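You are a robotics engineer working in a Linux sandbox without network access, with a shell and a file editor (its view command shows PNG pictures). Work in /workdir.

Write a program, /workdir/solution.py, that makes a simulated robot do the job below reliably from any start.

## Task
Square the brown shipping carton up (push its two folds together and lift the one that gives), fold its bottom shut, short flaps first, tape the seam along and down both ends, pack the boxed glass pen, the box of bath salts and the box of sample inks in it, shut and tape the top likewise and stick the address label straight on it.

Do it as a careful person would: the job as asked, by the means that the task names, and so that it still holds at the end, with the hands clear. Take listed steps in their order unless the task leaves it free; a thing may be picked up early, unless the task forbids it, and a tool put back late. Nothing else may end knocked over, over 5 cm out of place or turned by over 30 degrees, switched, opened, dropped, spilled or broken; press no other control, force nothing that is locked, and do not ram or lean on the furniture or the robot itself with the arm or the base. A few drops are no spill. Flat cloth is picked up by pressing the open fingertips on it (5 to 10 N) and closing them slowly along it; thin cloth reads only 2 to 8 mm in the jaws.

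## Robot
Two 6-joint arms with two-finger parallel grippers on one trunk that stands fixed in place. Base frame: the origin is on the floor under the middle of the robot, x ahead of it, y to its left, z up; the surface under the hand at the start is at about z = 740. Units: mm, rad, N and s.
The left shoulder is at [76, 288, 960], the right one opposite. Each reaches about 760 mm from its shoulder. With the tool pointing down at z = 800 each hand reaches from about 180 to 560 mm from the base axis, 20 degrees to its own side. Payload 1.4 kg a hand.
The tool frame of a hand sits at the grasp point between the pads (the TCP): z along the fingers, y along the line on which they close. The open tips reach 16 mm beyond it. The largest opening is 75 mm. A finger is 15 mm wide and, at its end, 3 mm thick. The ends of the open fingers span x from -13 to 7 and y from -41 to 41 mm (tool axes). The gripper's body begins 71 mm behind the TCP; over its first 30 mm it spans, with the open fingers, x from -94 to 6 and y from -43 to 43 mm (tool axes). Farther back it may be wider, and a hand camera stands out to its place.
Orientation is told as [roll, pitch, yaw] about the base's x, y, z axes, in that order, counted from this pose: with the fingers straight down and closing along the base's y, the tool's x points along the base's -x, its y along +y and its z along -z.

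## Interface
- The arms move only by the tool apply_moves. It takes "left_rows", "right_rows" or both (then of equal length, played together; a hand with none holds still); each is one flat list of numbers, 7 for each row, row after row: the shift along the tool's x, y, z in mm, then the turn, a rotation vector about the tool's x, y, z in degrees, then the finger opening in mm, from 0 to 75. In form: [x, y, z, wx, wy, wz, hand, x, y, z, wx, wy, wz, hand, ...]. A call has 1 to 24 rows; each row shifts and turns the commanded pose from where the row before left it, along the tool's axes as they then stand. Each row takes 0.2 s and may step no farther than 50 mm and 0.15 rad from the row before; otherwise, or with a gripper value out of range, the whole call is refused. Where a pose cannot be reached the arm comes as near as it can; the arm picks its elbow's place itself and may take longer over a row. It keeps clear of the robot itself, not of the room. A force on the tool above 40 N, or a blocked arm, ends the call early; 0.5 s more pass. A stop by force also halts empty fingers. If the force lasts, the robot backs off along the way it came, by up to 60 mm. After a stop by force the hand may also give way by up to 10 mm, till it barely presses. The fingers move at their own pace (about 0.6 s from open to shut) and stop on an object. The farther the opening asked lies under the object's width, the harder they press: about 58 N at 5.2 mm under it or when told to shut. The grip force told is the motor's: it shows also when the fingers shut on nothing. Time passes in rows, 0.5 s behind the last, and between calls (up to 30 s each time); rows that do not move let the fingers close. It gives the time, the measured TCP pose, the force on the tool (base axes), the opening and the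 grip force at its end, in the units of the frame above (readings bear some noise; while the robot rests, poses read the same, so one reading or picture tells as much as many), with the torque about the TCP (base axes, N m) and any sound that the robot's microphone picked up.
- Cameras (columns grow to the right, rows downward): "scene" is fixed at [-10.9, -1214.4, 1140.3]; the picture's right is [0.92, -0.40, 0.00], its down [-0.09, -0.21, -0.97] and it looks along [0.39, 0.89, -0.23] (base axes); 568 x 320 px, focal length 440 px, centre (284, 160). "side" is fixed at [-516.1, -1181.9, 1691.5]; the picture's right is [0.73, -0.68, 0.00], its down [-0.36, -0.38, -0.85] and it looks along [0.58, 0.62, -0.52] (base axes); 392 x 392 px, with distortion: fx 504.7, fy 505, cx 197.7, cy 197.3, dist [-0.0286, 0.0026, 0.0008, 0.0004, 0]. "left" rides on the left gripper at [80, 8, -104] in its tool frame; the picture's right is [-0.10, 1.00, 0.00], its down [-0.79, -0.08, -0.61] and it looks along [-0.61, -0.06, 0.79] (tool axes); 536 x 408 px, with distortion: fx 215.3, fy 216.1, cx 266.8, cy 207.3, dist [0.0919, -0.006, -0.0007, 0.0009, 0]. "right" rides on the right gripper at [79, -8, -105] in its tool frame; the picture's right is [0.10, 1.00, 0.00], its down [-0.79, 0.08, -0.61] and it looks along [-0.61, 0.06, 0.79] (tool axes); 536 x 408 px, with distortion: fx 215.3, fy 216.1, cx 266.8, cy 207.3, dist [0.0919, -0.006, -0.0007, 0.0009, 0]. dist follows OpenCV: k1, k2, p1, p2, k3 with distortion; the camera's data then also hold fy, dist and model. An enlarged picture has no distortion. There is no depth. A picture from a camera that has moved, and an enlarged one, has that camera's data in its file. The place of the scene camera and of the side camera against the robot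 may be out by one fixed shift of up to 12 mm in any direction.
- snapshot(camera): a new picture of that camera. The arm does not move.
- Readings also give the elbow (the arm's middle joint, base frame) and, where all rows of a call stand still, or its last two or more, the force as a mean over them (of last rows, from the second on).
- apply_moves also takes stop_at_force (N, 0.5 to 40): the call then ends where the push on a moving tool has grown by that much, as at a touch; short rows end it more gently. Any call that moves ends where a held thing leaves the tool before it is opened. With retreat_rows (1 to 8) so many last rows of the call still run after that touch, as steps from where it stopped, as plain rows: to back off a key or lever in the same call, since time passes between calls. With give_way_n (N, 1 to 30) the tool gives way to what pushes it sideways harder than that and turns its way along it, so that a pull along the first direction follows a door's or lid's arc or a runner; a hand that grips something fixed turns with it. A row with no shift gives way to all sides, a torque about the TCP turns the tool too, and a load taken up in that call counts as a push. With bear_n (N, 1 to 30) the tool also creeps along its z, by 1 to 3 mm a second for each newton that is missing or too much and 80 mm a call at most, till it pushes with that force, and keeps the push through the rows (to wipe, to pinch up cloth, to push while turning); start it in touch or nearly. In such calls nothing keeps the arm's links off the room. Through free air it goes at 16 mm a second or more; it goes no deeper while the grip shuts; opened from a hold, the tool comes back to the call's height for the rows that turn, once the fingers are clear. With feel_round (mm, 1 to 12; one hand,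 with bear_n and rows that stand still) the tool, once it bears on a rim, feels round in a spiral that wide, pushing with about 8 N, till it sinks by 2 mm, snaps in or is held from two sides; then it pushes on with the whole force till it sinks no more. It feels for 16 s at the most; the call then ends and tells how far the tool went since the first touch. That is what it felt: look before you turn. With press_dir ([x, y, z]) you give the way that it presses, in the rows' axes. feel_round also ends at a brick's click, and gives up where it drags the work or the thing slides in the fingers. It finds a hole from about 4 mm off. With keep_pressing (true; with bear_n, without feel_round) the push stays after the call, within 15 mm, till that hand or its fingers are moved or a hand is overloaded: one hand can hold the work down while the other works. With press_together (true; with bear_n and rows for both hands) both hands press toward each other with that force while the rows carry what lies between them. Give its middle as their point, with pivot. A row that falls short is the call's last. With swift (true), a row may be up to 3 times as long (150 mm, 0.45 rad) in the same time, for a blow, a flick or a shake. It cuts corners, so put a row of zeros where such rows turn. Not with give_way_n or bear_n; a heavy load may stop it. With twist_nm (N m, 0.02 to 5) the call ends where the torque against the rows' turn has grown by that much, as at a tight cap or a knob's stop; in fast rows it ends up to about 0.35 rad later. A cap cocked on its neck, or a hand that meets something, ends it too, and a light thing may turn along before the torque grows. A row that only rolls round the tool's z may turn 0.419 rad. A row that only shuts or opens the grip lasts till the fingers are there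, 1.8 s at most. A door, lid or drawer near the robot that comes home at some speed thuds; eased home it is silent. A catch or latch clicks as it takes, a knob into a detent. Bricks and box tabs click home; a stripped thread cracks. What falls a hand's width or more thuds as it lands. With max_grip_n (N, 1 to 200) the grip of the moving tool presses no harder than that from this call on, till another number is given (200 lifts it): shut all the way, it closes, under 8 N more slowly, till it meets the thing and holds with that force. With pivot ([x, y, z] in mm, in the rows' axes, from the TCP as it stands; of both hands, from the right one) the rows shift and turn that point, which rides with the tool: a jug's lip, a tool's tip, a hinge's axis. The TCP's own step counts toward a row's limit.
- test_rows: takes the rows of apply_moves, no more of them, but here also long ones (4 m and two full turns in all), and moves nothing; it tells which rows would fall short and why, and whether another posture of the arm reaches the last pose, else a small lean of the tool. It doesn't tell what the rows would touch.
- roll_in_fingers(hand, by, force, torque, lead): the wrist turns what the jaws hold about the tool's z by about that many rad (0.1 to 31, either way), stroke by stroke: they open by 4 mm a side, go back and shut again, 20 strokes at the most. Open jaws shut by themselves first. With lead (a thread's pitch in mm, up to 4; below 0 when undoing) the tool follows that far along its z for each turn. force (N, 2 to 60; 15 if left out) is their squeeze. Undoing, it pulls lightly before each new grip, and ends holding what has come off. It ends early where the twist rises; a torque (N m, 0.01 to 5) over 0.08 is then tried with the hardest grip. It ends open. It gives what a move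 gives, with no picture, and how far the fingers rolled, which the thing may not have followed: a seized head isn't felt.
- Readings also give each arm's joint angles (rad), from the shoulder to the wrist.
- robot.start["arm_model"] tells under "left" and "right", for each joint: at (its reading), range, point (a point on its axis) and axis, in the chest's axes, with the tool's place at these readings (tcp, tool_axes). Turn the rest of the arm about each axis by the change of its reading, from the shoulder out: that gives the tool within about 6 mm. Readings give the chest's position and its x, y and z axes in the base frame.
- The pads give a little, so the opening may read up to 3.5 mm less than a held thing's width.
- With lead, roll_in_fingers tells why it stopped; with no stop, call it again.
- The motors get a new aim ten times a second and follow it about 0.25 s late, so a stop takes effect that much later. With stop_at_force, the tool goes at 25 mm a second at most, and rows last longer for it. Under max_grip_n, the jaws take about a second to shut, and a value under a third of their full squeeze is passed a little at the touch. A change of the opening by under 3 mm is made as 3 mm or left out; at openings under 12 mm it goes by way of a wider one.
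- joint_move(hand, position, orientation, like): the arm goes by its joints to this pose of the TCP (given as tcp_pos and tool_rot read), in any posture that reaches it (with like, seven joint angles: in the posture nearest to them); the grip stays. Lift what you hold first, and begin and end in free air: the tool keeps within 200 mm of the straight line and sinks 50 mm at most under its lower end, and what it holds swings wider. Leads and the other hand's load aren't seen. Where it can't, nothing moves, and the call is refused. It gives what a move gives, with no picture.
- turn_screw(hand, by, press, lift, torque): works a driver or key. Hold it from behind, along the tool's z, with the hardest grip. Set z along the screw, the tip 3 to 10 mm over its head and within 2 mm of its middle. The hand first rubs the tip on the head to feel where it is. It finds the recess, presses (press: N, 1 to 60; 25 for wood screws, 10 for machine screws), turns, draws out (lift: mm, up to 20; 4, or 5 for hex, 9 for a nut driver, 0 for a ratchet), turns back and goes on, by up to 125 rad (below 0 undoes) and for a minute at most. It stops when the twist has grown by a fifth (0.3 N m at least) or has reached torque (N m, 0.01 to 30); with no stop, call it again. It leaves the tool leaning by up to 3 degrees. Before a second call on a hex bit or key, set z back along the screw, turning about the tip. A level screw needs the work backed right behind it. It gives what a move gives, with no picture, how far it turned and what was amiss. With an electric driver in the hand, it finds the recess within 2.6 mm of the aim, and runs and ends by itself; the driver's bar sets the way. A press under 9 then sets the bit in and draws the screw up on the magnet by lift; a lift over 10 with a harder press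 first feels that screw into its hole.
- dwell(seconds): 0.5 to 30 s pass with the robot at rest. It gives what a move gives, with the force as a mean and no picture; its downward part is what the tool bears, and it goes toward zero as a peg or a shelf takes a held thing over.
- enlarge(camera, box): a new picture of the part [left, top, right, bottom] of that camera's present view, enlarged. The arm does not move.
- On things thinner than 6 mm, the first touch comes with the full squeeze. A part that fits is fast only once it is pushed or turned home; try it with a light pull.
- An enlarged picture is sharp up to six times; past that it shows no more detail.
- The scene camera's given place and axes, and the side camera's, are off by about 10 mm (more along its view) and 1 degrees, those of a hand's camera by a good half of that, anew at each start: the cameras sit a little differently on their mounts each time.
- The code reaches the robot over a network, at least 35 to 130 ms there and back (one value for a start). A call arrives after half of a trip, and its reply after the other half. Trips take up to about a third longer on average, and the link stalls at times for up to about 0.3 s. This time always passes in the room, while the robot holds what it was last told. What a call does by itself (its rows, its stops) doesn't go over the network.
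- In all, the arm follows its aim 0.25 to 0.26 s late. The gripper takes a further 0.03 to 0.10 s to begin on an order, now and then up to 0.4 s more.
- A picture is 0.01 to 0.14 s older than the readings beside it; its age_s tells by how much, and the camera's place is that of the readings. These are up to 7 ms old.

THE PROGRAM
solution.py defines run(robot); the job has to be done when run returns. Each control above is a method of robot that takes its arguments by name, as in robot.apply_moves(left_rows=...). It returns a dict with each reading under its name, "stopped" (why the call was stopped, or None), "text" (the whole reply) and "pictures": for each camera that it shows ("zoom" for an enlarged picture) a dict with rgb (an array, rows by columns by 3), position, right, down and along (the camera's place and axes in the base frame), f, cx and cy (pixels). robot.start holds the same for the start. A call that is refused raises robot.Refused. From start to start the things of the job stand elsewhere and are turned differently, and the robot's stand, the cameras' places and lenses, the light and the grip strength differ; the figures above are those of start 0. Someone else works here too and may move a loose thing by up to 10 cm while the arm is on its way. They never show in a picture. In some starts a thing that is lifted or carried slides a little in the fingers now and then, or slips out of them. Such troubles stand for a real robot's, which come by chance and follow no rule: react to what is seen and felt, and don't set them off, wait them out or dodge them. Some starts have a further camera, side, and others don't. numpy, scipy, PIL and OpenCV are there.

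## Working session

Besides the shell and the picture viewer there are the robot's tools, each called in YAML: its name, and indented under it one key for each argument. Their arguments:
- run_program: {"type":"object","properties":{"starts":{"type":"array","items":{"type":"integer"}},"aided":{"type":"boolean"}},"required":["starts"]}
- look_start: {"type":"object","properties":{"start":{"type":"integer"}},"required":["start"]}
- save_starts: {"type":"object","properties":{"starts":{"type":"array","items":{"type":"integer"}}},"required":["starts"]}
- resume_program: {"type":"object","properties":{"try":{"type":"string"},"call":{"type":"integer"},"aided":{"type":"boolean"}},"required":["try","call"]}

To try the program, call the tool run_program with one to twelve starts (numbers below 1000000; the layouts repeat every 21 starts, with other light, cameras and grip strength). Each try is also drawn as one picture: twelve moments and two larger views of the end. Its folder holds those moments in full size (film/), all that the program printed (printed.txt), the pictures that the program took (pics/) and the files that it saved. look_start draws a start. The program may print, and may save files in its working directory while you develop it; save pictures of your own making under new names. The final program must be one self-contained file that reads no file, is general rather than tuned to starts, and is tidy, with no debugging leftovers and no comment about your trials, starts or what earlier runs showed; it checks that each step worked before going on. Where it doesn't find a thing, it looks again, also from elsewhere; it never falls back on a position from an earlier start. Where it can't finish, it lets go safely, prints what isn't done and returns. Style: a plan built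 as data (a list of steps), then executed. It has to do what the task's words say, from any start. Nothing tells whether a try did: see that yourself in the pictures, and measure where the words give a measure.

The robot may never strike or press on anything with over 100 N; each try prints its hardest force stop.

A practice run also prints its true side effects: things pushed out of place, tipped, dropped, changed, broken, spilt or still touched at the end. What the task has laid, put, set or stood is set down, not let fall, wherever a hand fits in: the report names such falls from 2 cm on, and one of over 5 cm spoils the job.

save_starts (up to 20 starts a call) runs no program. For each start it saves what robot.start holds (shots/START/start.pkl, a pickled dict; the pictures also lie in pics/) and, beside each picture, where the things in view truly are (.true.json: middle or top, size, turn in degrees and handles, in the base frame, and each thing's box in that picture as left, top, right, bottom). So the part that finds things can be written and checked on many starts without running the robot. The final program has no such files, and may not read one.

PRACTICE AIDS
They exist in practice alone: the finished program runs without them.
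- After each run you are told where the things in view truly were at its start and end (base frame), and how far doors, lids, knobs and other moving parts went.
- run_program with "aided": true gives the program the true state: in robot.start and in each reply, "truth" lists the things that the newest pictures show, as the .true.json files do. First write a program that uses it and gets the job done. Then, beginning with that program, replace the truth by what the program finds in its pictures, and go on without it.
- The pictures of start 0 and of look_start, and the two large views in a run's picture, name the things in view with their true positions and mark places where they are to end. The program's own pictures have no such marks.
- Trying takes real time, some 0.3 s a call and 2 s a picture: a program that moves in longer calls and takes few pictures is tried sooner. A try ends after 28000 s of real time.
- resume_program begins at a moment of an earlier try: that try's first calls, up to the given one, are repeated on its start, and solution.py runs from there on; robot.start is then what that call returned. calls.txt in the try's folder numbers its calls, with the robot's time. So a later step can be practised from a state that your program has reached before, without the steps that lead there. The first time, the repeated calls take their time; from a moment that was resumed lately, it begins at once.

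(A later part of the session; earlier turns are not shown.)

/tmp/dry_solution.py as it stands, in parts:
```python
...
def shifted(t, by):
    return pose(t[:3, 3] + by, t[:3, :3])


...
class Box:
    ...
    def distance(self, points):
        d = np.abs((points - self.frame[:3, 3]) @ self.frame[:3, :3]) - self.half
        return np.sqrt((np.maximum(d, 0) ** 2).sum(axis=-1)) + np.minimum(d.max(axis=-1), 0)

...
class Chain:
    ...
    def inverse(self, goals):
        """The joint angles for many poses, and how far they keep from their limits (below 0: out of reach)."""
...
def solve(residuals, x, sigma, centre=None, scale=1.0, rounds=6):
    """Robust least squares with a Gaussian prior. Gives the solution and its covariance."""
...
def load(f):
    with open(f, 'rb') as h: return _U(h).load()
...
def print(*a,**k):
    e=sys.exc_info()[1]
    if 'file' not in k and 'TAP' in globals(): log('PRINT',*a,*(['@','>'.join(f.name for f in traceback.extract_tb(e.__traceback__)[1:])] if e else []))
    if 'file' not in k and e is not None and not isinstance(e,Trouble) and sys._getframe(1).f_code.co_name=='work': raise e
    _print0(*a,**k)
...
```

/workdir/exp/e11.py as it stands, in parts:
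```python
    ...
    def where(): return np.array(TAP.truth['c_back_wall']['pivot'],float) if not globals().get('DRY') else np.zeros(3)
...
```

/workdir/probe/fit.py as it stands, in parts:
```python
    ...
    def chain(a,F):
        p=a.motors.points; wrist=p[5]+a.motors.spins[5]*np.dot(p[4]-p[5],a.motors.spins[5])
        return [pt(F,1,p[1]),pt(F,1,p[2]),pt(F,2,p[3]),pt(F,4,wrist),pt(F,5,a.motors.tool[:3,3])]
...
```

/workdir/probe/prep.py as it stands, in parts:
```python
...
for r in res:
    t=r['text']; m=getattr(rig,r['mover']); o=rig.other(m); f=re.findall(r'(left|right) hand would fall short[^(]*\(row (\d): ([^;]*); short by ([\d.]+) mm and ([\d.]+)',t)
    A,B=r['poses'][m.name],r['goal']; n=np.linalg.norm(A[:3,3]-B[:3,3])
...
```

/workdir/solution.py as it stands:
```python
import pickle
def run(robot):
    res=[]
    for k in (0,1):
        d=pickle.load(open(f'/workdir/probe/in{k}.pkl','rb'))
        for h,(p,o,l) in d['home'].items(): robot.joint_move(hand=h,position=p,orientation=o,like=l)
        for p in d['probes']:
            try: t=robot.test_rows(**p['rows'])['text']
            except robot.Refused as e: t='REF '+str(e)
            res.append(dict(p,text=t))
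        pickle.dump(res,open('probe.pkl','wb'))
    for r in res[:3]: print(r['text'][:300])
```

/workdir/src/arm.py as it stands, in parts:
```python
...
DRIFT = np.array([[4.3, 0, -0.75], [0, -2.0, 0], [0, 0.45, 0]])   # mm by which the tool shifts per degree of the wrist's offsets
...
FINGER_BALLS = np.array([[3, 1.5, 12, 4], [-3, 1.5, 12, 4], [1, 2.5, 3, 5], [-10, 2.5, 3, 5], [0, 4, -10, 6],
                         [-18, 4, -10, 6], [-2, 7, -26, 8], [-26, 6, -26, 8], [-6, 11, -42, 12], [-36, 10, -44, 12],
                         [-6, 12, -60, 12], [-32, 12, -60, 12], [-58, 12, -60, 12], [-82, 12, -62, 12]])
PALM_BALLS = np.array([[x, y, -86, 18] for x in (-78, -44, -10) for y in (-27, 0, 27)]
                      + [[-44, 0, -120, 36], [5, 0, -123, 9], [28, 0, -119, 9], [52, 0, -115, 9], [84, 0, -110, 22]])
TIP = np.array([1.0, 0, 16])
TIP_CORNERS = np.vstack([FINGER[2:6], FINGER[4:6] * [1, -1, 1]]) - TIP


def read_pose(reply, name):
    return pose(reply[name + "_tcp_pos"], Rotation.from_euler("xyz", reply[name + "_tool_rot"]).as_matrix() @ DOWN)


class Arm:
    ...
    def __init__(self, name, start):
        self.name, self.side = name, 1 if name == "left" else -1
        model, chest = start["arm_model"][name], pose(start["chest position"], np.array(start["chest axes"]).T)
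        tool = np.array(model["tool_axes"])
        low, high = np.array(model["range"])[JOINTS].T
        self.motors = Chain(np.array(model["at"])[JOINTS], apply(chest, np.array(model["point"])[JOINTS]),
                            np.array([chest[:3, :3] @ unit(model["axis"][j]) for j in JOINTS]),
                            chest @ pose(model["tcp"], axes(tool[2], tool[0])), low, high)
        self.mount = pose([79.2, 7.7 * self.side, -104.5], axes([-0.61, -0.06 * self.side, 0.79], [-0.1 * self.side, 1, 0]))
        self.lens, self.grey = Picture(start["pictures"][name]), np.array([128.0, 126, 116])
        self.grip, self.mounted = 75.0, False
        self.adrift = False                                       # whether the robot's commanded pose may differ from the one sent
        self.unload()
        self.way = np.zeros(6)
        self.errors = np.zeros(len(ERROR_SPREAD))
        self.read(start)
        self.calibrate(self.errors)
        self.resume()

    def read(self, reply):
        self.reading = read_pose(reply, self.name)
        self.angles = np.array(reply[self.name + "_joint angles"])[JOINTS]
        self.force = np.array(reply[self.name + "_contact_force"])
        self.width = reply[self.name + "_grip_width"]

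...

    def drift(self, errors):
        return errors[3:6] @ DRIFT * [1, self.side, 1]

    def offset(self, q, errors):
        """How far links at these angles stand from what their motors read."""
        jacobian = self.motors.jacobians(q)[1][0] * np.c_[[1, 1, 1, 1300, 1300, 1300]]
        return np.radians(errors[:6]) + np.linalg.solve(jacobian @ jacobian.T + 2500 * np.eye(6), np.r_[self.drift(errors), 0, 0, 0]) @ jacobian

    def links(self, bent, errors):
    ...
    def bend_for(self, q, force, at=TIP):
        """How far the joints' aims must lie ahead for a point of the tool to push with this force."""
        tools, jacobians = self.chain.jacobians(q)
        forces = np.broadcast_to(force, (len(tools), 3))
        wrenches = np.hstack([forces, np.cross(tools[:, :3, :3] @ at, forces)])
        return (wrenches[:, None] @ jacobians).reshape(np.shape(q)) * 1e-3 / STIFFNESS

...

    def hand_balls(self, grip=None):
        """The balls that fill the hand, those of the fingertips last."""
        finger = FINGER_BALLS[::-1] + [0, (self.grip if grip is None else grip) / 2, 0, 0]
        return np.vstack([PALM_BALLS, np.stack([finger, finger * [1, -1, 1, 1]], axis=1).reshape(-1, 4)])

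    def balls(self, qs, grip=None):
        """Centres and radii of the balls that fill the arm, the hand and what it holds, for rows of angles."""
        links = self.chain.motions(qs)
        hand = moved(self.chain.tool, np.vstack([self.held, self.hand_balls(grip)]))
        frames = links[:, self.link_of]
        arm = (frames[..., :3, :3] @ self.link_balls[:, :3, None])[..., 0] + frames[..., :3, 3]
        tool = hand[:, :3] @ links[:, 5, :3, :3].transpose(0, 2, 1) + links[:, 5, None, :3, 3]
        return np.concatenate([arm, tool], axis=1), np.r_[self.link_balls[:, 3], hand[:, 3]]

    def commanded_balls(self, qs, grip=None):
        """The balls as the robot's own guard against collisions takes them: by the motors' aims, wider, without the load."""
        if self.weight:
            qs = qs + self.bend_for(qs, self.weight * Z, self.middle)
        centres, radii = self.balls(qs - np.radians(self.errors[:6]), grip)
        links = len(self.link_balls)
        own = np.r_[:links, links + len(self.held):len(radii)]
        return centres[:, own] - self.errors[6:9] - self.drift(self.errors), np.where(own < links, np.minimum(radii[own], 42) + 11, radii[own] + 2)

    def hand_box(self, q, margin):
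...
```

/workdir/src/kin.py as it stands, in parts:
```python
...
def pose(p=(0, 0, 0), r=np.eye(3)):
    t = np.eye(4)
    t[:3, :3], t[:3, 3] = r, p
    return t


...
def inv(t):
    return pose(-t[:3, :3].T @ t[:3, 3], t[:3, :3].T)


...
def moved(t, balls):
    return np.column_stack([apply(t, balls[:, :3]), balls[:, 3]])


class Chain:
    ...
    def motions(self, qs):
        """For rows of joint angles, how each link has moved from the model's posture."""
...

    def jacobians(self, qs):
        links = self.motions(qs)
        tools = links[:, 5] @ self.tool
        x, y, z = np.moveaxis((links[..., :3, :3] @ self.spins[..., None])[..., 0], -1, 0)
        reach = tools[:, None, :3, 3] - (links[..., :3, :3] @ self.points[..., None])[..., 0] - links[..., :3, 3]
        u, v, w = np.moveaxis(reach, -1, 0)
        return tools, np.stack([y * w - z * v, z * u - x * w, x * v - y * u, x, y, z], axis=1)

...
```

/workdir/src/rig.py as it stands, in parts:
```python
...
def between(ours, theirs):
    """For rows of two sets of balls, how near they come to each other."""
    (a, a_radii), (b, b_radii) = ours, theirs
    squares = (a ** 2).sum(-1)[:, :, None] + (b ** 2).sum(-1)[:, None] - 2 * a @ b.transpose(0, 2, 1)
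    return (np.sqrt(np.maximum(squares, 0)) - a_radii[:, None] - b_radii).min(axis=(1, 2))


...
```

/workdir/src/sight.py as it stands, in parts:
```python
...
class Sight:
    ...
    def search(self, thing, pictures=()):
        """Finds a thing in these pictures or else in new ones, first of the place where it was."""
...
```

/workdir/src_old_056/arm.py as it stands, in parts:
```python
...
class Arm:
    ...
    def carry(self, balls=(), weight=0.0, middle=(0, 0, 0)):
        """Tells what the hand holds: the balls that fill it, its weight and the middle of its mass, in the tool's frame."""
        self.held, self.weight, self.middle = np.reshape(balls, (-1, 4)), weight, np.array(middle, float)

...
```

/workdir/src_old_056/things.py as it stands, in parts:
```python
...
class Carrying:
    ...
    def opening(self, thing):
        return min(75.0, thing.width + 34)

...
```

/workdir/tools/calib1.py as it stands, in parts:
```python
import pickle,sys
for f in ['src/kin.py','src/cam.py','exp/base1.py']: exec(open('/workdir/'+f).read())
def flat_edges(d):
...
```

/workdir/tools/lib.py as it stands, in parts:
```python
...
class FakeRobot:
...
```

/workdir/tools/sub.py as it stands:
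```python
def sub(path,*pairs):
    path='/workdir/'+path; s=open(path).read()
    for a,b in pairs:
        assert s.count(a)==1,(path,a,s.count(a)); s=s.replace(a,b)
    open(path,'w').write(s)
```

```bash
cd /workdir && cat src/taping.py src/carrying.py
```

```text
# ----------------------------------------------------------------------------------------------------------------------
# Taping a seam
# ----------------------------------------------------------------------------------------------------------------------

ROLLER, ROLLER_RADIUS = np.array([142, -49.5, 0]), 12.0
WALL_REACH, TAIL = LENGTH / 2 + BOARD + ROLLER_RADIUS, 44.0
DRAG = 0.9                                                        # N with which the running tape holds the gun back
Strip = namedtuple("Strip", "seam grasp start hold brace slopes")


def gun_at(seam, along_it, above, slope):
    """The gun's frame with its roller's axle at a place by the seam and its handle raised by a slope in degrees."""
    turned = seam[:3, :3] @ axes(-Y, X) @ rot(Z, -slope)
    return pose(apply(seam, [along_it, 0, above]) - turned @ ROLLER, turned)


def blade_reach(slope):
    """Where along the seam the roller is when the gun leans on the left wall with its blade."""
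    return -LENGTH / 2 - BOARD - max(ROLLER_RADIUS, 25.5 * np.sin(np.radians(slope)) - 10 * np.cos(np.radians(slope)))


STATIONS = [(WALL_REACH + 30, -TAIL), (WALL_REACH, -TAIL), (WALL_REACH, 0), (100, 12), (50, 12),
            (0, 12), (-50, 12), (-100, 12), (-WALL_REACH, 0), (-WALL_REACH, -TAIL), (blade_reach(50), -TAIL)]


class Taping:
    """The right hand draws the gun up the right wall, along the seam and down the left wall; the left holds the carton."""

    def __init__(self, rig, hands):
        self.rig, self.hands = rig, hands

    def plan(self, shut, grasp):
        """How to tape this carton with the gun in this grasp, or None."""
        rig, seam = self.rig, seam_of(shut)
        scene = dict(ignore=("carton", "table"), touched=[shut.boxes()] * 5, thrust=-15 * Z)
        slopes = np.array([0, 10, 20, 30, 36, 50, 60, 70, 80, 90])
        layers = [[gun_at(seam, *station, slope) @ grasp for slope in slopes] for station in STATIONS]
        costs, best = np.zeros((len(STATIONS), len(slopes))), None
        costs[:3, :-1] = costs[3, :-3] = costs[10, slopes != 50] = np.inf
        for finish in slopes[2:5]:
            costs[7:10] = np.where(slopes == finish, 0, np.inf)
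            gun = rig.plan(rig.right, layers, costs, np.abs(slopes[:, None] - slopes) < 35, ignore=("carton", "arm"), grip=22)
            if gun is None:
                continue
            for spot in ([-40, 0, 0], [-50, 30, 0], [-50, 62, 0]):
                points = apply(seam, spot) + np.outer([25, 0, 0, 0, 0], Z)
                with rig.right.supposing(push=rig.right.bend_for(gun.qs[7], -5 * Z - DRAG * seam[:3, 0], apply(inv(grasp), ROLLER))):
                    brace = rig.plan(rig.left, **fingertip_layers(points, np.tile(Z, (5, 1)), 52), **scene, others=gun.qs[[7, 7, 8, 9, 10]], grip=0)
                if brace and (best is None or gun.cost + brace.cost + spot[1] / 10 < best[0]):
                    best = gun.cost + brace.cost + spot[1] / 10, gun, brace
        if best is None:
            return None
        _, gun, brace = best
        turns, links, leans = paired_turns([0, 180], np.arange(-56, 57, 8))
        faces = np.array([seam @ pose([-55, 0, above], axes(-Y, X)) for above in (60, 30, 0, 0, 28)])
        hold = rig.plan(rig.left, faces[:, None] @ touching(0 * Y, Y, turns), ((np.abs(leans) - 40) / 25) ** 2, links, **scene,
                        others=gun.qs[[0, 0, 2, 4, 4]], grip=75)
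        return hold and Strip(seam, grasp, gun.qs[0], hold, brace, slopes[gun.picks])

    def roll(self, seam, grasp, keys, **options):
        """Takes the roller through places, each with the gun's slope and its push along the seam and upward.

        Gives where the roller has got to, by the seam."""
        arm, at = self.rig.right, apply(inv(grasp), ROLLER)
        self.rig.straight({arm: [gun_at(seam, *key[:3]) @ grasp for key in keys]},
                          {arm: [seam[:3, :3] @ [key[3], 0, key[4]] for key in keys]}, at=at, **{"step": 8, **options})
        self.note("roller", keys[-1], apply(inv(seam) @ arm.tool, at))
        return apply(inv(seam) @ arm.tool, at)

    def stick(self, roll):
        """Presses the roller on the right wall until tape is heard to come off the roll. Gives the push that it took."""
        for push in (-5, -6.5, -8):
            self.rig.heard = ""
            roll([(WALL_REACH, -TAIL - 8, 90, push, 0), (WALL_REACH, -TAIL, 90, push, 0)], rows=4)
            if "rip" in self.rig.heard:
                return push
        raise Trouble("the tape does not stick")

    def tape(self, strip, shut):
        rig, (seam, grasp, _, hold, brace, slopes) = self.rig, strip
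        left, right, lengthwise = rig.left, rig.right, seam[:3, 0]
        roll = partial(self.roll, seam, grasp)
        self.hands.expect(shut)
        self.hands.go_to({left: hold}, {left: 75})
        rig.straight({left: [hold.poses[1], blend(hold.poses[1], hold.poses[2], 0.5), hold.poses[2]]}, {left: np.outer([-2, -8, -14], Z)}, rows=4)
        self.hands.place_carton(shut)
        rig.fingers({left: 44})

        roll([(WALL_REACH + 8, -TAIL - 8, 90, 0, 0)])
        rig.settle(right, at=apply(inv(grasp), ROLLER))
        rig.straight({left: hold.poses[2]}, {left: -15 * Z + 2.5 * lengthwise}, rows=2)
        roll([(WALL_REACH, -TAIL - 8, 90, 0, 0)], rows=3)
        push = self.stick(roll)
        wall = roll([(WALL_REACH, -14, 90, push, 0)], step=5)[0]
        climbed = (roll([(WALL_REACH, above, 90, push, 0)], rows=2) for above in range(-4, 21, 4))
        reached = first((along_it for along_it, _, above in climbed if along_it < wall - 7 and above > 4), "the roller does not come up on to the carton")
        on_top = [(min(along_it, reached), above, slope, -DRAG, -6) for (along_it, above), slope in zip(STATIONS[3:8], slopes[3:8])]
        roll(on_top[:2], rows=4)
        rig.straight({left: hold.poses[3:]}, rows=3)
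        rig.park(left)
        roll(on_top[2:])

        slope = slopes[9]
        self.hands.go_to({left: brace})
        rig.straight({left: brace.poses[[1, 1]]}, {left: [0 * Z, -15 * Z - 2 * lengthwise]}, rows=4)
        self.note("braced")
        if not any(roll([(along_it, 12, slope, -2 * DRAG, -4.5)], rows=2)[2] < 3 for along_it in range(-108, -160, -5)):
            raise Trouble("the roller does not go over the carton's edge")
        above = next((above for above in (-8, -14, -20) if roll([(-WALL_REACH, above, slope, 1, 0)], rows=2)[2] < -6), -26)
        roll([(-WALL_REACH, above - 3, slope, 5, 0), (-WALL_REACH, above - 10, slope, 5, 0)], rows=4)
        roll([(-WALL_REACH, -TAIL - 4, slope, 5, 0)], step=5)
        rig.heard = ""
        for slope in (46, 52, 58):
            roll([(blade_reach(slope), -TAIL - 4, slope, 3, 0)], degrees=3)
            if "snap" in rig.heard:
                break
        roll([(blade_reach(slope) - 8, -TAIL - 4, slope, 0, 0)], rows=3)
        rig.straight({left: brace.poses[[1, 0]]}, rows=3)
        rig.park(left)
        for off in (40, 80, 130):
            if "snap" not in rig.heard:
                roll([(-WALL_REACH - off, -TAIL - 4, 72, 0, 0)], degrees=4)
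        rig.straight({right: shifted(right.target, 70 * Z - 25 * lengthwise)})
# ----------------------------------------------------------------------------------------------------------------------
# Taking things and setting them down
# ----------------------------------------------------------------------------------------------------------------------

HOVER = 60 * Z


def load_of(thing, grasp):
    return dict(held=moved(inv(grasp), thing.balls()), middle=inv(grasp)[:3, 3], weight=thing.weight, thickness=thing.width)


class Carrying:
    """Takes things and sets them down."""

    def __init__(self, rig, sight):
        self.rig, self.sight, self.loads, self.lost = rig, sight, {}, []

    def rate(self, arm, thing, frames, grasps, spare=16):
        """For each frame of the thing and each grasp, how awkward it is to take it there or to set it down."""
        tools = np.reshape(frames, (-1, 1, 4, 4)) @ np.reshape(grasps, (-1, 4, 4))
        costs, other = np.zeros(tools.shape[:2]), self.rig.other(arm)
        scene = dict(ignore=(thing.name, "table", "arm"), grip=min(thing.width + spare, 75), touched=[TABLE_TOP, other.hand_box(PARKED[other.name], 12)])
        for above in (0 * Z, HOVER):
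            qs, slack = arm.chain.inverse(pose(above) @ tools)
            free = np.full(len(qs), -1.0)
            if (slack > 0).any():
                free[slack > 0] = self.rig.clearance(arm, qs[slack > 0], **scene)
            costs += np.where(free > 2, 60 * np.maximum(0.3 - slack, 0) ** 2 + 0.01 * np.maximum(25 - free, 0) ** 2, np.inf).reshape(costs.shape)
        return costs

    def room_at(self, thing, frames):
        """For frames of a thing, how far it would be from all others; below 0 where it would not lie safely on the table."""
        balls, frames = thing.balls(), np.array(frames)
        centres = balls[:, :3] @ frames[:, :3, :3].transpose(0, 2, 1) + frames[:, None, :3, 3]
        room = np.min([(box.distance(centres) - balls[:, 3]).min(axis=1) for box in self.rig.besides(thing.name) + TRUNK], axis=0)
        return np.where(self.sight.on_table(frames[:, :3, 3], 40) & (self.sight.on_table(centres, 5).mean(axis=1) > 0.75), room, -50)

    def plan_move(self, arm, thing, grasps, grasp_costs, spots, spot_costs):
        """The best grasp with which to take the thing to one of these spots, and that spot; or None."""
        here = self.rate(arm, thing, thing.frame, grasps)[0] + grasp_costs
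        usable = np.argsort(here)[:min(np.isfinite(here).sum(), 16)]
        room, spots = self.room_at(thing, spots), np.array(spots)
        spot_costs = np.where(room > 10, spot_costs + 0.005 * np.maximum(45 - room, 0) ** 2, np.inf)
        free = np.argsort(spot_costs)[:min(np.isfinite(spot_costs).sum(), 600)]
        if not len(usable) or not len(free):
            return None
        costs = self.rate(arm, thing, spots[free], np.array(grasps)[usable]) + here[usable] + spot_costs[free, None]
        spot, grasp = np.unravel_index(costs.argmin(), costs.shape)
        return (grasps[usable[grasp]], spots[free[spot]]) if np.isfinite(costs.min()) else None

    def hover(self, arm, thing, grasp):
        """Takes the open hand over the thing, and follows it till two looks agree on where it lies."""
        rig = self.rig
        for _ in range(5):
            spare = first((spare if np.isfinite(self.rate(arm, thing, thing.frame, grasp, spare)) else None for spare in (34, 24, 16)),
                          f"the {thing.name} no longer lies as the grasp needs it")
            rig.fingers({arm: min(thing.width + spare, 75)})
            rig.travel(arm, pose(HOVER) @ thing.frame @ grasp)
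            rig.settle(arm)
            if self.sight.relook(arm, thing):
                return
        raise Trouble(f"the {thing.name} does not stay where it is seen")

    def take(self, arm, thing, grasp):
        rig = self.rig
        rig.park(rig.other(arm))
        self.hover(arm, thing, grasp)
        at, opening = thing.frame @ grasp, arm.grip
        thing.home = thing.frame if thing.home is None else thing.home
        rig.straight({arm: [shifted(at, 0.7 * HOVER), shifted(at, 12 * Z)]}, step=15)
        if rig.settle(arm):
            rig.straight({arm: at}, rows=2)
            rig.settle(arm, within=1.5)
            rig.fingers({arm: 0}, max_grip_n=thing.squeeze)
        if arm.grip or not -5 < arm.width + 1 - thing.width < 5 + 25 * abs(at[2, 1]):
            rig.fingers({arm: opening}, max_grip_n=200)
            rig.straight({arm: shifted(at, HOVER)})
            self.sight.relook(arm, thing)
            raise Trouble(f"the hand has missed the {thing.name}")
        self.hold(arm, thing, inv(thing.frame) @ arm.tool)
        thing.seen_grasp = None
        thing.seen_grasp = self.sight.grasp_of(arm, thing)
        rig.straight({arm: shifted(at, HOVER)}, step=12)

    def hold(self, arm, thing, grasp):
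        self.loads[arm], thing.grasp = thing, grasp
        self.rig.obstacles.pop(thing.name, None)
        vars(arm).update(load_of(thing, grasp))

    def regard(self, arm):
        """Looks whether the load has slid in the fingers, and tells so."""
        thing = self.loads[arm]
        seen = None if thing.seen_grasp is None else self.sight.grasp_of(arm, thing)
        if seen is None or np.less(gap(seen, thing.seen_grasp), (2.5, 1.5)).all():
            return False
        self.hold(arm, thing, thing.grasp @ inv(thing.seen_grasp) @ seen)
        thing.seen_grasp = seen
        return True

    def let_go(self, arm, spare):
        arm.unload()
        arm.relax()
        self.rig.fingers({arm: min(self.loads.pop(arm).width + spare, 75)}, max_grip_n=200)

    def set_down(self, arm, frame):
        rig, thing = self.rig, self.loads[arm]
        rig.travel(arm, pose(HOVER) @ frame @ thing.grasp)
        self.regard(arm)
        at = frame @ thing.grasp
        rig.straight({arm: [shifted(at, 0.8 * HOVER), shifted(at, 8 * Z)]}, step=15)
        rig.settle(arm)
        rig.straight({arm: at}, {arm: -(thing.weight + 1) * Z}, rows=4, at=arm.middle)
        self.let_go(arm, 20)
        self.sight.place(thing, frame)
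        rig.straight({arm: shifted(at, HOVER)}, step=15)
        self.sight.relook(arm, thing)

    def move(self, arm, thing, *choices):
        """Takes a thing to one of many spots, and tells whether it can. The choices are the arguments of plan_move."""
        plan = self.plan_move(arm, thing, *choices)
        if plan:
            self.take(arm, thing, plan[0])
            self.set_down(arm, plan[1])
        return bool(plan)

    def plan_drag(self, arm, thing, grasps, grasp_costs):
        """The way of the fingertips that drag a box by its top to where the hand can take it, or None."""
        shifts = np.mgrid[-150:61:30, -120:121:30, 0:1].reshape(3, -1).T
        frames = np.array([shifted(thing.frame, shift) for shift in shifts])
        costs = (self.rate(arm, thing, frames, grasps, 34) + grasp_costs).min(axis=1) + np.linalg.norm(shifts, axis=1) / 20
        for k in np.argsort(costs)[:np.isfinite(costs).sum()]:
            stages = [thing.frame, *line([thing.frame, frames[k]])]
            room, tops = self.room_at(thing, stages), [apply(stage, thing.size / 2 * Z) for stage in stages]
            points = np.array([tops[0] + 25 * Z, *tops, tops[-1] + 25 * Z])
            way = room.min() >= min(room[0], 3) and self.rig.plan(arm, **fingertip_layers(points, np.tile(Z, (len(points), 1)), 40),
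                                                                  grip=0, ignore=(thing.name, "arm"), room=3)
            if way:
                return way
        return None

    def drag(self, arm, thing, grasps, grasp_costs):
        rig = self.rig
        rig.park(rig.other(arm))
        self.sight.inspect(arm, thing)
        way = first([self.plan_drag(arm, thing, grasps, grasp_costs)], f"the hand cannot get at the {thing.name}")
        shift = way.poses[-1, :3, 3] - way.poses[0, :3, 3]
        rig.fingers({arm: 0})
        rig.travel(arm, way.qs[0])
        rig.settle(arm)
        rig.straight({arm: way.poses[[1, 1]]}, {arm: [0 * Z, -4 * Z]}, rows=3)
        rig.straight({arm: way.poses[2:-1]}, {arm: 2 * unit(shift + 1e-6) - 4 * Z}, step=8)
        self.sight.place(thing, shifted(thing.frame, shift))
        rig.straight({arm: way.poses[-2:]}, rows=3)
        self.sight.inspect(arm, thing)

    def recover(self):
        """Backs the hands off. Sets down what they hold where they took it, and finds what has slipped out of them."""
        rig = self.rig
        rig.call("dwell", seconds=1)
        for arm, thing in list(self.loads.items()):
            if arm.has_lost_load():
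                self.let_go(arm, 75)
                self.lost.append(thing)
                thing.frame = thing.lying(*arm.tool[:2, 3], 0)
        for arm in rig.arms:
            rig.withdraw(arm)
        for arm, thing in list(self.loads.items()):
            self.set_down(arm, thing.frame)
        while self.lost:
            self.sight.search(self.lost[0])
            self.lost.pop(0)
```

```bash
cd /workdir && ls runs | tail -50 | tr '\n' ' '; echo; ls runs/061* ; ls exp | tr '\n' ' '; echo; cat probe/gen.py | head -60; cat probe/fit.py | head -30; cat tools/lib.py
```

```text
084_start13 084_start14 084_start15 084_start16 084_start22 084_start32 085_start17 085_start18 085_start19 085_start21 085_start35 085_start36 086_start24 086_start25 086_start38 086_start39 086_start40 086_start56 087_start26 087_start27 087_start28 087_start30 087_start31 087_start33 088_start30 089_start42 089_start44 089_start47 089_start57 089_start59 089_start61 090_start59 091_start59 092_start59 093_start59 094_start59 095_start59 096_start20 096_start63 096_start65 096_start78 096_start80 096_start82 097_start101 097_start103 097_start65 097_start80 097_start82 098_start82 099_start0 
calls.txt
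film
film.png
pics
printed.txt
probe.pkl
solution.py
base0.py base1.py cal.py common.py e1.py e10.py e11.py e12.py e13.py e14.py e15.py e16.py e17.py e18.py e19.py e2.py e20.py e21.py e22.py e23.py e24.py e25.py e26.py e27.py e28.py e29.py e3.py e30.py e31.py e31d.py e32.py e33.py e34.py e35.py e36.py e4.py e5.py e6.py e7.py e8.py e9.py fr.py fr2.py fr3.py fr4.py fr5.py fric.py goods.py h.py man.py probe.py r.py settle.py sq.py stop2.py tape.py tum.py x.py 
exec(open('/workdir/tools/lib.py').read())
rig=Rig(FakeRobot(0)); L,R=rig.arms; rng=np.random.default_rng(int(sys.argv[1]))
home={L:np.array([0.25,0.0,1.6,1.0,1.57,0]),R:np.array([-0.1,0.0,1.6,1.0,1.57,0])}
H={a:a.motors.forward(q) for a,q in home.items()}
def pool(a,n=400000):
    ys=(-330,260) if a is L else (-400,120)
    P=rng.uniform([240,ys[0],770],[600,ys[1],1120],(n,3)); T=poses_of(P,FINE_TURNS[rng.integers(len(FINE_TURNS),size=n)])
    q,s=a.motors.inverse(T); k=np.flatnonzero((s>0.15)&(q[:,2]>.5))[:4000]; T,q=T[k],q[k]
    k=np.flatnonzero(rig.clearance(a,q,ignore=('arm','table'),grip=75)>10); out=[]
    for t in T[k][:1500]:
        path=np.array(line([H[a],t],1e9,1e9)); path=np.array([blend(H[a],t,s) for s in np.linspace(0,1,13)]); qs,s=a.motors.inverse(path)
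        if s.min()>0.05 and np.abs(np.diff(qs,axis=0)).max()<.6 and rig.clearance(a,qs,ignore=('arm','table'),grip=75).min()>10: out.append((t,qs))
    return out
P={a:pool(a) for a in (L,R)}; print({a.name:len(p) for a,p in P.items()})
out=[]; seen={}
def part(i): return 'U' if i<5 else 'F' if i<11 else 'W' if i<15 else 'P' if i<25 else 'C' if i<29 else 'B' if i<43 else 'T'
t0=time.time()
while len(out)<1100 and time.time()-t0<200:
    pick={a:P[a][rng.integers(len(P[a]))] for a in (L,R)}; g={a:float(rng.choice([0,22,44,75])) for a in (L,R)}
    d=between(L.commanded_balls(pick[L][1][-1],g[L]),R.commanded_balls(pick[R][1][-1],g[R]))[0]
    if not 28<d<80: continue
    if between(L.commanded_balls(pick[L][1],g[L]),R.commanded_balls(pick[R][1],g[R])).min()<25: continue
    (cl,rl),(cr,rr)=L.commanded_balls(pick[L][1][-1],g[L]),R.commanded_balls(pick[R][1][-1],g[R])
    D=np.linalg.norm(cl[0][:,None]-cr[0],axis=2)-rl[:,None]-rr; i,j=np.unravel_index(D.argmin(),D.shape)
    key=''.join(sorted(part(i)+part(j)))
    if seen.get(key,0)>=70: continue
    m=R if j>=i else L; way=unit(cl[0,i]-cr[0,j])*(1 if m is R else -1); goal=shifted(pick[m][0],unit(way+rng.normal(0,.25,3))*(d+70))
    qs,s=m.motors.inverse(np.array([blend(pick[m][0],goal,s) for s in np.linspace(0,1,6)]))
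    if s.min()<0.03 or rig.clearance(m,qs,ignore=('arm','table'),grip=75).min()<5: continue
    seen[key]=seen.get(key,0)+1
    row=lambda A,B,g:[*map(float,(inv(A)@B)[:3,3]),*map(float,np.degrees(logm((inv(A)@B)[:3,:3]))),g]
    rows={a.name+'_rows':row(H[a],pick[a][0],g[a])+row(pick[a][0],goal if a is m else pick[a][0],g[a]) for a in (L,R)}
    out.append(dict(rows=rows,poses={a.name:pick[a][0] for a in (L,R)},mover=m.name,goal=goal,grip={a.name:g[a] for a in (L,R)},key=key))
print(len(out),seen)
pickle.dump(dict(probes=out,home={a.name:(H[a][:3,3].tolist(),Rotation.from_matrix(H[a][:3,:3]@DOWN.T).as_euler('xyz').tolist(),np.insert(home[a],2,0).tolist()) for a in (L,R)}),open(f'/workdir/probe/in{sys.argv[1]}.pkl','wb'))
exec(open('/workdir/tools/lib.py').read())
from scipy.optimize import least_squares
rig=Rig(FakeRobot(0)); L,R=rig.arms; hits,free=pickle.load(open('/workdir/probe/data.pkl','rb'))
def segd(a,b,c,d):
    u,v,w=b-a,d-c,a-c; A=(u*u).sum(-1)+1e-9; B=(u*v).sum(-1); C=(v*v).sum(-1)+1e-9; D=(u*w).sum(-1); E=(v*w).sum(-1)
    s=np.clip((B*E-C*D)/np.maximum(A*C-B*B,1e-9),0,1); t=np.clip((B*s+E)/C,0,1); s=np.clip((B*t-D)/A,0,1)
    return np.linalg.norm(w+s[...,None]*u-t[...,None]*v,axis=-1)
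def frames(data): return {a:a.motors.motions(np.array([h[0][a.name] for h in data])) for a in (L,R)}
FH,FF=frames(hits),frames(free)
def pt(F,link,p): return F[:,link,:3,:3]@p+F[:,link,:3,3]
if __name__=='__main__':
    np.set_printoptions(precision=1)
    for a in (L,R): print(a.motors.points, a.motors.tool[:3,3], a.motors.q0); break
    print(L.motors.spins.round(2).tolist(), L.motors.tool[:3,:3].round(2).tolist())
    def chain(a,F):
        p=a.motors.points; wrist=p[5]+a.motors.spins[5]*np.dot(p[4]-p[5],a.motors.spins[5])
        return [pt(F,1,p[1]),pt(F,1,p[2]),pt(F,2,p[3]),pt(F,4,wrist),pt(F,5,a.motors.tool[:3,3])]
    for F,name in((FH,'hit'),(FF,'free')):
        cl,cr=chain(L,F[L]),chain(R,F[R]); D=np.array([[segd(cl[i],cl[i+1],cr[j],cr[j+1]) for j in range(4)] for i in range(4)]).reshape(16,-1)
        for k in range(16):
            v=D[k][D.argmin(0)==k]
            if len(v)>4: print(name,divmod(k,4),len(v),np.percentile(v,[0,5,25,50,75,95,100]).round().astype(int).tolist())
import pickle,sys,glob,json,os
for _f in open('/workdir/src/ORDER').read().split(): exec(compile(open('/workdir/src/'+_f).read(),_f,'exec'))
exec(open('/workdir/dev/harness.py').read())
class FakeRobot:
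    class Refused(Exception): pass
    def __init__(s,n): s.start=pickle.load(open(f'/workdir/shots/{n}/start.pkl','rb'))
def truth_of(n):
    return {SHORT(t['name']):t for f in glob.glob(f'/workdir/shots/{n}/pics/*.true.json') for t in json.load(open(f))['things']}
def carton_of(t):
    if 'c' in t: return flat(*t['c']['centre'][:2],t['c']['yaw'])
    w=t.get('c_back_wall') or t['c_right_wall']; yaw=heading(-np.array(w['axis']))-90
    T=flat(*w['pivot'][:2],yaw); return T@pose([-265 if 'c_back_wall' in t else -115,0,0])
_J=Job; exec(open('/workdir/exp/common.py').read()); Job=_J
def job_of(pat):
    job=load(sorted(glob.glob('/workdir/runs/'+pat))[-1])['job']; job.note=None; job.rig.squeeze=job.rig.wariness=0.0
    for a in job.rig.arms: a.calibrate(a.errors); vars(a).setdefault('thickness',0.)
    return job
def joints_of(run):
    out={}
    with open(f'/workdir/runs/{run}/joints.pkl','rb') as h:
        while True:
            try: r=pickle.load(h)
            except EOFError: return out
            out.setdefault(r[1],{})[r[0]]=dict(zip('tag goal q way lead push weight rows angles sent'.split(),r[2:]))
def state_at(J,name,n): return J[name][max(k for k in J[name] if k<=n)]
```

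```bash
cd /workdir && tail -40 runs/061*/solution.py; python3 -c "
import pickle,glob
d=pickle.load(open(glob.glob('/workdir/runs/061*/probe.pkl')[0],'rb')); print(type(d),len(d)); print(d[0] if isinstance(d,list) else list(d.items())[:2])
import numpy as np
l,X=pickle.load(open('/workdir/probe/small.pkl','rb')); np.set_printoptions(suppress=True,precision=2); print(np.c_[l,X])
"
```

```text
    if ok and k>=2 and not globals().get('DRY'): checkpoint(job,f's{k+1}')
    if (not ok and STOP_ON_FAIL) or k==STOP_AFTER: raise StopIteration
    return ok
STOP_ON_FAIL=True
_run0=run; _Job0=Job.__init__
def run(robot):
    global JOB
    job=begin(robot,RESUME)
    for steps in (PLAN,TIDYING): steps[:]=[s._replace(do=getattr(Job,s.do.__name__),done=getattr(Job,s.done.__name__)) for s in steps]
    def init(self,robot):
        global JOB
        JOB=self
        if job: self.slants={}; self.stands={}; vars(self).update(vars(job))
        else: _Job0(self,robot)
    Job.__init__=init
    if job:
        _w=globals()['work']; globals()['work']=lambda j,s: (PLAN+TIDYING).index(s)<job.next or _w(j,s)
    try: _run0(TAP)
    except StopIteration: print('stopped after step',JOB.next-1)
    except Exception: print(traceback.format_exc()[-900:])


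def run(robot):
    rig=Rig(robot); out=[]
    for arm,ys in ((rig.left,(-60,30,120,420)),(rig.right,(-140,-30,-450))):
        for y in ys:
            for z in (765,800,830,860):
                for yaw in (90,):
                    best=None
                    for yw in (yaw,-yaw):
                        T=[pose([x,y,z],rot(Z,yw)@DOWN) for x in (290,150)]
                        qs,sl=arm.motors.inverse(np.array(T))
                        if best is None or sl.min()>best[0]: best=sl.min(),T
                    T=best[1]; keys=[arm.reading,shifted(T[0],(960-z)*Z),T[0],T[1]]; rows=[]
                    for a,b in zip(keys,keys[1:]):
                        s=inv(a)@b; rows+=[*s[:3,3],*np.degrees(logm(s[:3,:3])),75]
                    try: t=robot.test_rows(**{arm.name+'_rows':[float(v) for v in rows]})['text']
                    except robot.Refused as e: t='REF '+str(e)
                    out.append((arm.name,y,z,T,t))
    pickle.dump((out,robot.start['arm_model']),open('probe.pkl','wb'))
<class 'tuple'> 2Traceback (most recent call last):
  File "<string>", line 3, in <module>
    d=pickle.load(open(glob.glob('/workdir/runs/061*/probe.pkl')[0],'rb')); print(type(d),len(d)); print(d[0] if isinstance(d,list) else list(d.items())[:2])
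                                                                                                                                              ^^^^^^^
AttributeError: 'tuple' object has no attribute 'items'
```

```bash
cd /workdir && python3 -c "
import pickle,glob
import numpy as np
l,X=pickle.load(open('/workdir/probe/small.pkl','rb')); np.set_printoptions(suppress=True,precision=2); print(np.c_[l,X])
"; grep -n "commanded_balls\|\.offset(\|link_of\|link_balls" src/*.py dev/*.py tools/dry.py
```

```text
[[   1.      8.5     1.32   56.27   59.81    0.  ]
 [   1.     24.62    1.53  177.21   36.03    0.  ]
 [   1.     20.41   -2.06  252.59   49.92    0.  ]
 [   1.     18.36   -8.85  312.85   51.36    0.  ]
 [   2.    -31.1    26.82  328.81   58.1     0.  ]
 [   2.    -29.82  -31.68  332.14   55.26    0.  ]
 [   2.    -42.04    0.53  404.86   37.77    0.  ]
 [   2.    -42.18    1.55  454.31   37.44    0.  ]
 [   2.    -40.59   -0.51  509.07   42.72    0.  ]
 [   2.    -40.14   -0.76  547.48   51.3     0.  ]
 [   3.    -46.      0.57  561.27   48.88    0.  ]
 [   3.    -39.26   -5.66  579.13   40.34    0.  ]
 [   3.   -106.28   -0.2   621.17   38.55    0.  ]
 [   4.    -42.76   -1.98  629.34   38.98    0.  ]
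 [   2.     21.29   17.69  304.47   45.16    0.  ]
 [   5.    -44.12   -0.01 -150.86   31.39    0.  ]
 [   5.    -95.55   -3.47  -67.56    2.91    0.  ]
 [   5.     11.37   10.55  -85.45    7.54    0.  ]
 [   5.     32.05   -9.6  -124.85    0.56    0.  ]
 [   5.     93.73   -0.78 -119.9     8.16    0.  ]
 [   5.      2.38   38.68   13.16    5.23    0.04]
 [   5.    -29.03   44.58   -7.92    1.2     0.13]
 [   5.      2.45   61.07  -57.58    5.67    0.02]
 [   5.    -84.63   56.52  -59.31   11.2    -0.03]
 [   5.    -21.65  -40.81    1.37    2.69   -0.04]
 [   5.      4.14  -44.13   14.13    3.38    0.07]
 [   5.     -2.83  -61.53  -56.98    7.58   -0.02]
 [   5.    -87.02  -54.65  -59.35   10.27   -0.02]]
src/arm.py:92:            self.goal = self.links(self.goal - self.offset(self.goal, self.errors), errors)
src/arm.py:104:        self.link_of = np.array([j for j, _, _ in links])
src/arm.py:105:        self.link_balls = np.array([[*centre, radius] for _, centre, radius in links])
src/arm.py:116:        q = bent + self.offset(bent, errors)
src/arm.py:118:            q = 0.25 * q + 0.75 * (bent + self.offset(q, errors))
src/arm.py:151:        motor = q - self.offset(q, self.errors)
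src/arm.py:181:        frames = links[:, self.link_of]
src/arm.py:182:        arm = (frames[..., :3, :3] @ self.link_balls[:, :3, None])[..., 0] + frames[..., :3, 3]
src/arm.py:184:        return np.concatenate([arm, tool], axis=1), np.r_[self.link_balls[:, 3], hand[:, 3]]
src/arm.py:186:    def commanded_balls(self, qs, grip=None):
src/arm.py:191:        links = len(self.link_balls)
src/calib.py:149:                jac = slopes(q - arm.offset(q, arm.errors))
src/packing.py:39:            with arm.supposing(**load_of(thing, grasp), link_balls=arm.link_balls + [0, 0, 0, 11]):
src/rig.py:221:        room = np.minimum(heights[:, :len(arm.link_of)].min(axis=1) - 6, 200)
src/rig.py:227:            hand, sizes = arm.commanded_balls(qs, grip)
src/rig.py:228:            room = np.minimum(room, (TRUNK[0].distance(hand[:, len(arm.link_of):]) - sizes[len(arm.link_of):]).min(axis=1) - 3)
src/rig.py:239:            theirs = partner.commanded_balls((partner.goal if other is None else other) + partner.push)
src/rig.py:241:                room = np.minimum(room, between(arm.commanded_balls(aims, grip), theirs) - self.wariness)
tools/dry.py:15:            m=a.goal-a.offset(a.goal,a.errors); m=m-SAG*a.torques(m); T=a.motors.forward(m); j=np.zeros(7); j[JOINTS]=m
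```

```bash
cd /workdir && cat > /tmp/ed.py <<'EOF'
exec(open('/workdir/tools/sub.py').read())
sub('src/kin.py',('''    def jacobians(self, qs):
''','''    def carry(self, qs, link_of, link_balls, hand_balls):
        """For rows of joint angles, the centres and radii of balls on the links, given in the model's posture, and on the tool."""
        links, hand = self.motions(qs), moved(self.tool, hand_balls)
        frames = links[:, link_of]
        arm = (frames[..., :3, :3] @ link_balls[:, :3, None])[..., 0] + frames[..., :3, 3]
        tool = hand[:, :3] @ links[:, 5, :3, :3].transpose(0, 2, 1) + links[:, 5, None, :3, 3]
        return np.concatenate([arm, tool], axis=1), np.r_[link_balls[:, 3], hand[:, 3]]

    def jacobians(self, qs):
'''))
sub('src/arm.py',
('''TIP = np.array([1.0, 0, 16])
''','''# The balls as which the robot's guard against collisions takes an arm: on its links (at zero angles, from its foot), palm and fingers
GUARD_LINK_OF = np.array([1, 1, 1, 1, 2, 2, 2, 2, 2, 2, 2, 3, 3, 4])
GUARD_LINKS = np.array([[8, 0, 56, 60], [25, 0, 177, 36], [20, 0, 253, 50], [18, 0, 313, 53], [21, 18, 304, 45], [-30, 29, 330, 57],
                        [-30, -30, 331, 56], [-42, 0, 405, 38], [-42, 0, 454, 38], [-41, 0, 509, 43], [-40, 0, 547, 51],
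                        [-45, 0, 565, 49], [-106, 0, 621, 39], [-43, 0, 629, 39]])
GUARD_PALM = np.array([[-44, 0, -151, 31], [-96, 0, -68, 4], [11, 10, -85, 7], [11, -10, -85, 7], [94, 0, -120, 8]])
GUARD_FINGER = np.array([[3, 4, 14, 4], [-26, 5, -4, 2], [0, 24, -57, 7], [-86, 18, -59, 11]])
TIP = np.array([1.0, 0, 16])
'''),
('''def read_pose(reply, name):
''','''def both_fingers(balls, opening):
    finger = balls + [0, opening / 2, 0, 0]
    return np.stack([finger, finger * [1, -1, 1, 1]], axis=1).reshape(-1, 4)


def read_pose(reply, name):
'''),
('''        self.mount = pose([79.2,''','''        folds = np.linalg.inv(self.motors.motions(np.zeros(6))[0]) @ pose(self.motors.points[0])
        self.guard_balls = np.vstack([moved(folds[link], ball[None]) for link, ball in zip(GUARD_LINK_OF, GUARD_LINKS)])
        self.mount = pose([79.2,'''),
('''        """How far links at these angles stand from what their motors read."""
        jacobian = self.motors.jacobians(q)[1][0] * np.c_[[1, 1, 1, 1300, 1300, 1300]]
        return np.radians(errors[:6]) + np.linalg.solve(jacobian @ jacobian.T + 2500 * np.eye(6), np.r_[self.drift(errors), 0, 0, 0]) @ jacobian
''','''        """How far links at these angles, or at rows of them, stand from what their motors read."""
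        jacobians = self.motors.jacobians(q)[1] * np.c_[[1, 1, 1, 1300, 1300, 1300]]
        drift = np.r_[errors[3:6] @ DRIFT * [1, self.side, 1], 0, 0, 0]
        shifts = drift @ np.linalg.solve(jacobians @ jacobians.swapaxes(1, 2) + 2500 * np.eye(6), jacobians)
        return np.radians(errors[:6]) + shifts.reshape(np.shape(q))
'''),
('''    def drift(self, errors):
        return errors[3:6] @ DRIFT * [1, self.side, 1]

''',''),
('''        finger = FINGER_BALLS[::-1] + [0, (self.grip if grip is None else grip) / 2, 0, 0]
        return np.vstack([PALM_BALLS, np.stack([finger, finger * [1, -1, 1, 1]], axis=1).reshape(-1, 4)])
''','''        return np.vstack([PALM_BALLS, both_fingers(FINGER_BALLS[::-1], self.opening(grip))])
'''),
('''    def hand_balls(self, grip=None):
''','''    def opening(self, grip):
        return max(self.grip, self.thickness) if grip is None else grip

    def hand_balls(self, grip=None):
'''),
('''        links = self.chain.motions(qs)
        hand = moved(self.chain.tool, np.vstack([self.held, self.hand_balls(grip)]))
        frames = links[:, self.link_of]
        arm = (frames[..., :3, :3] @ self.link_balls[:, :3, None])[..., 0] + frames[..., :3, 3]
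        tool = hand[:, :3] @ links[:, 5, :3, :3].transpose(0, 2, 1) + links[:, 5, None, :3, 3]
        return np.concatenate([arm, tool], axis=1), np.r_[self.link_balls[:, 3], hand[:, 3]]

    def commanded_balls(self, qs, grip=None):
        """The balls as the robot's own guard against collisions takes them: by the motors' aims, wider, without the load."""
        if self.weight:
            qs = qs + self.bend_for(qs, self.weight * Z, self.middle)
        centres, radii = self.balls(qs - np.radians(self.errors[:6]), grip)
        links = len(self.link_balls)
        own = np.r_[:links, links + len(self.held):len(radii)]
        return centres[:, own] - self.errors[6:9] - self.drift(self.errors), np.where(own < links, np.minimum(radii[own], 42) + 11, radii[own] + 2)
''','''        return self.chain.carry(qs, self.link_of, self.link_balls, np.vstack([self.held, self.hand_balls(grip)]))

    def commanded_balls(self, qs, grip=None):
        """The balls as the robot's own guard against collisions takes them: by the motors' aims, and without the load."""
        aims = qs - self.offset(qs, self.errors) + (self.bend_for(qs, self.weight * Z, self.middle) if self.weight else 0)
        return self.motors.carry(aims, GUARD_LINK_OF, self.guard_balls, np.vstack([GUARD_PALM, both_fingers(GUARD_FINGER, self.opening(grip))]))
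'''))
EOF
cp -r src src_old_099; python3 /tmp/ed.py; grep -n "drift" src/*.py dev/*.py tools/*.py | head; grep -n "arm.grip\b\|\.grip =" src/*.py | head -20
```

```text
src/arm.py:60:        self.adrift = False                                       # whether the robot's commanded pose may differ from the one sent
src/arm.py:124:        drift = np.r_[errors[3:6] @ DRIFT * [1, self.side, 1], 0, 0, 0]
src/arm.py:125:        shifts = drift @ np.linalg.solve(jacobians @ jacobians.swapaxes(1, 2) + 2500 * np.eye(6), jacobians)
src/rig.py:148:            arm.adrift = True
src/rig.py:160:            arm.sent, arm.adrift = aim, False
src/rig.py:364:                if arm.adrift or np.linalg.norm(arm.lag()) > 15:
src/rig.py:373:            arm.adrift = True
src/rig.py:388:        arm.goal, arm.adrift = np.clip(arm.q, arm.chain.low, arm.chain.high), True
dev/harness.py:65:        d['job'].rig.heard=''; d['job'].rig.squeeze=d['job'].rig.wariness=0.0; [vars(a).setdefault('adrift',False) for a in d['job'].rig.arms]
src/carrying.py:68:        at, opening = thing.frame @ grasp, arm.grip
src/carrying.py:75:        if arm.grip or not -5 < arm.width + 1 - thing.width < 5 + 25 * abs(at[2, 1]):
src/rig.py:128:                    rows[arm].append([*step[:3, 3], *np.degrees(logm(step[:3, :3])), arm.grip])
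src/rig.py:184:            arm.grip = float(opening)
src/rig.py:188:            if all(min(abs(arm.width - arm.grip), 4 * abs(arm.width - before[arm])) < 3 for arm in openings):
```

```bash
cd /workdir && cat > probe/check2.py <<'EOF'
exec(open('/workdir/tools/lib.py').read())
rig=Rig(FakeRobot(0)); L,R=rig.arms; hits,free=pickle.load(open('/workdir/probe/data.pkl','rb'))
for name,data in (('hit',hits),('free',free)):
    q={a:np.array([h[0][a.name] for h in data]) for a in (L,R)}
    g=between(L.commanded_balls(q[L],75),R.commanded_balls(q[R],75)); p=between(L.balls(q[L],75),R.balls(q[R],75))-8
    print(name,len(g),'guard',np.percentile(g,[0,1,10,50,90,97,99,100]).round(1),'phys',np.percentile(p,[0,1,10,50,90,97,99,100]).round(1),'min',np.percentile(np.minimum(g-5,p),[0,1,10,50,90,97,99,100]).round(1))
out,model=pickle.load(open(glob.glob('/workdir/runs/061*/probe.pkl')[0],'rb'))
for name,y,z,T,t in out:
    a=L if name=='left' else R; m=re.search(r'short by ([\d.]+) mm',t)
    if not m: continue
    P=shifted(T[1],float(m[1])*X); q=a.motors.inverse(P)[0]
    c,r=a.commanded_balls(q,75); c2,r2=a.balls(q,75); n=len(GUARD_LINK_OF)
    print(name,y,z,round(P[0,3]),'new',(TRUNK[0].distance(c[0,n:])-r[n:]).min().round(),'links',(TRUNK[0].distance(c[0,3:n])-r[3:n]).min().round(),'old',(TRUNK[0].distance(c2[0,15:])-r2[15:]-2).min().round()-3,t[-60:].replace('\n',' '))
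EOF
python3 probe/check2.py
```

```text
hit 1355 guard [-15.9 -11.7  -5.4  -0.4   5.3   9.8  14.8  21.4] phys [-51.2 -36.9 -24.5  -7.8   4.6  10.   13.8  17.8] min [-51.2 -36.9 -24.5  -9.2  -2.4   0.1   2.7   7.8]
free 7171 guard [-18.4  -5.5   4.4  21.   49.1  67.5  80.1 103.9] phys [-45.1 -35.1 -22.9   5.3  38.8  55.9  67.3  91. ] min [-45.1 -35.1 -22.9   4.2  36.7  54.6  66.1  91. ]
left -60 765 168 new -64.0 links 8.0 old -62.0 0.192 rad; no clear posture reaches the last pose from here)
left -60 800 168 new -41.0 links 43.0 old -60.0 0.192 rad; no clear posture reaches the last pose from here)
left -60 830 168 new -41.0 links 73.0 old -48.0 0.192 rad; no clear posture reaches the last pose from here)
left -60 860 168 new -41.0 links 103.0 old -44.0 he tool turned by [0.0, 0.524, 0.0] rad about the base axes)
left 30 765 229 new -4.0 links 46.0 old -2.0 d 0.0 rad; no clear posture reaches the last pose from here)
left 30 800 229 new -4.0 links 69.0 old -2.0 d 0.0 rad; no clear posture reaches the last pose from here)
left 30 830 216 new -7.0 links 87.0 old -14.0 d 0.0 rad; no clear posture reaches the last pose from here)
left 30 860 207 new -3.0 links 111.0 old -12.0 he tool turned by [0.0, 0.524, 0.0] rad about the base axes)
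left 120 765 229 new -4.0 links 46.0 old -2.0 d 0.0 rad; no clear posture reaches the last pose from here)
left 120 800 229 new -4.0 links 69.0 old -2.0 d 0.0 rad; no clear posture reaches the last pose from here)
left 120 830 216 new -7.0 links 87.0 old -14.0 d 0.0 rad; no clear posture reaches the last pose from here)
left 120 860 207 new -3.0 links 111.0 old -12.0 he tool turned by [0.0, 0.524, 0.0] rad about the base axes)
left 420 765 229 new -3.0 links 54.0 old 0.0 d 0.0 rad; no clear posture reaches the last pose from here)
left 420 800 229 new -3.0 links 76.0 old 0.0 d 0.0 rad; no clear posture reaches the last pose from here)
left 420 830 216 new -5.0 links 93.0 old -10.0 d 0.0 rad; no clear posture reaches the last pose from here)
left 420 860 207 new -2.0 links 116.0 old -11.0 he tool turned by [0.0, 0.524, 0.0] rad about the base axes)
right -140 765 229 new -3.0 links 46.0 old -1.0 d 0.0 rad; no clear posture reaches the last pose from here)
right -140 800 229 new -3.0 links 69.0 old -1.0 d 0.0 rad; no clear posture reaches the last pose from here)
right -140 830 216 new -7.0 links 86.0 old -13.0 d 0.0 rad; no clear posture reaches the last pose from here)
right -140 860 207 new -2.0 links 111.0 old -12.0 he tool turned by [0.0, 0.524, 0.0] rad about the base axes)
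right -30 765 203 new -30.0 links 26.0 old -28.0 0.349 rad; no clear posture reaches the last pose from here)
right -30 800 203 new -30.0 links 54.0 old -28.0 0.349 rad; no clear posture reaches the last pose from here)
right -30 830 203 new -7.0 links 81.0 old -27.0 0.349 rad; no clear posture reaches the last pose from here)
right -30 860 203 new -7.0 links 109.0 old -14.0 0.349 rad; no clear posture reaches the last pose from here)
```

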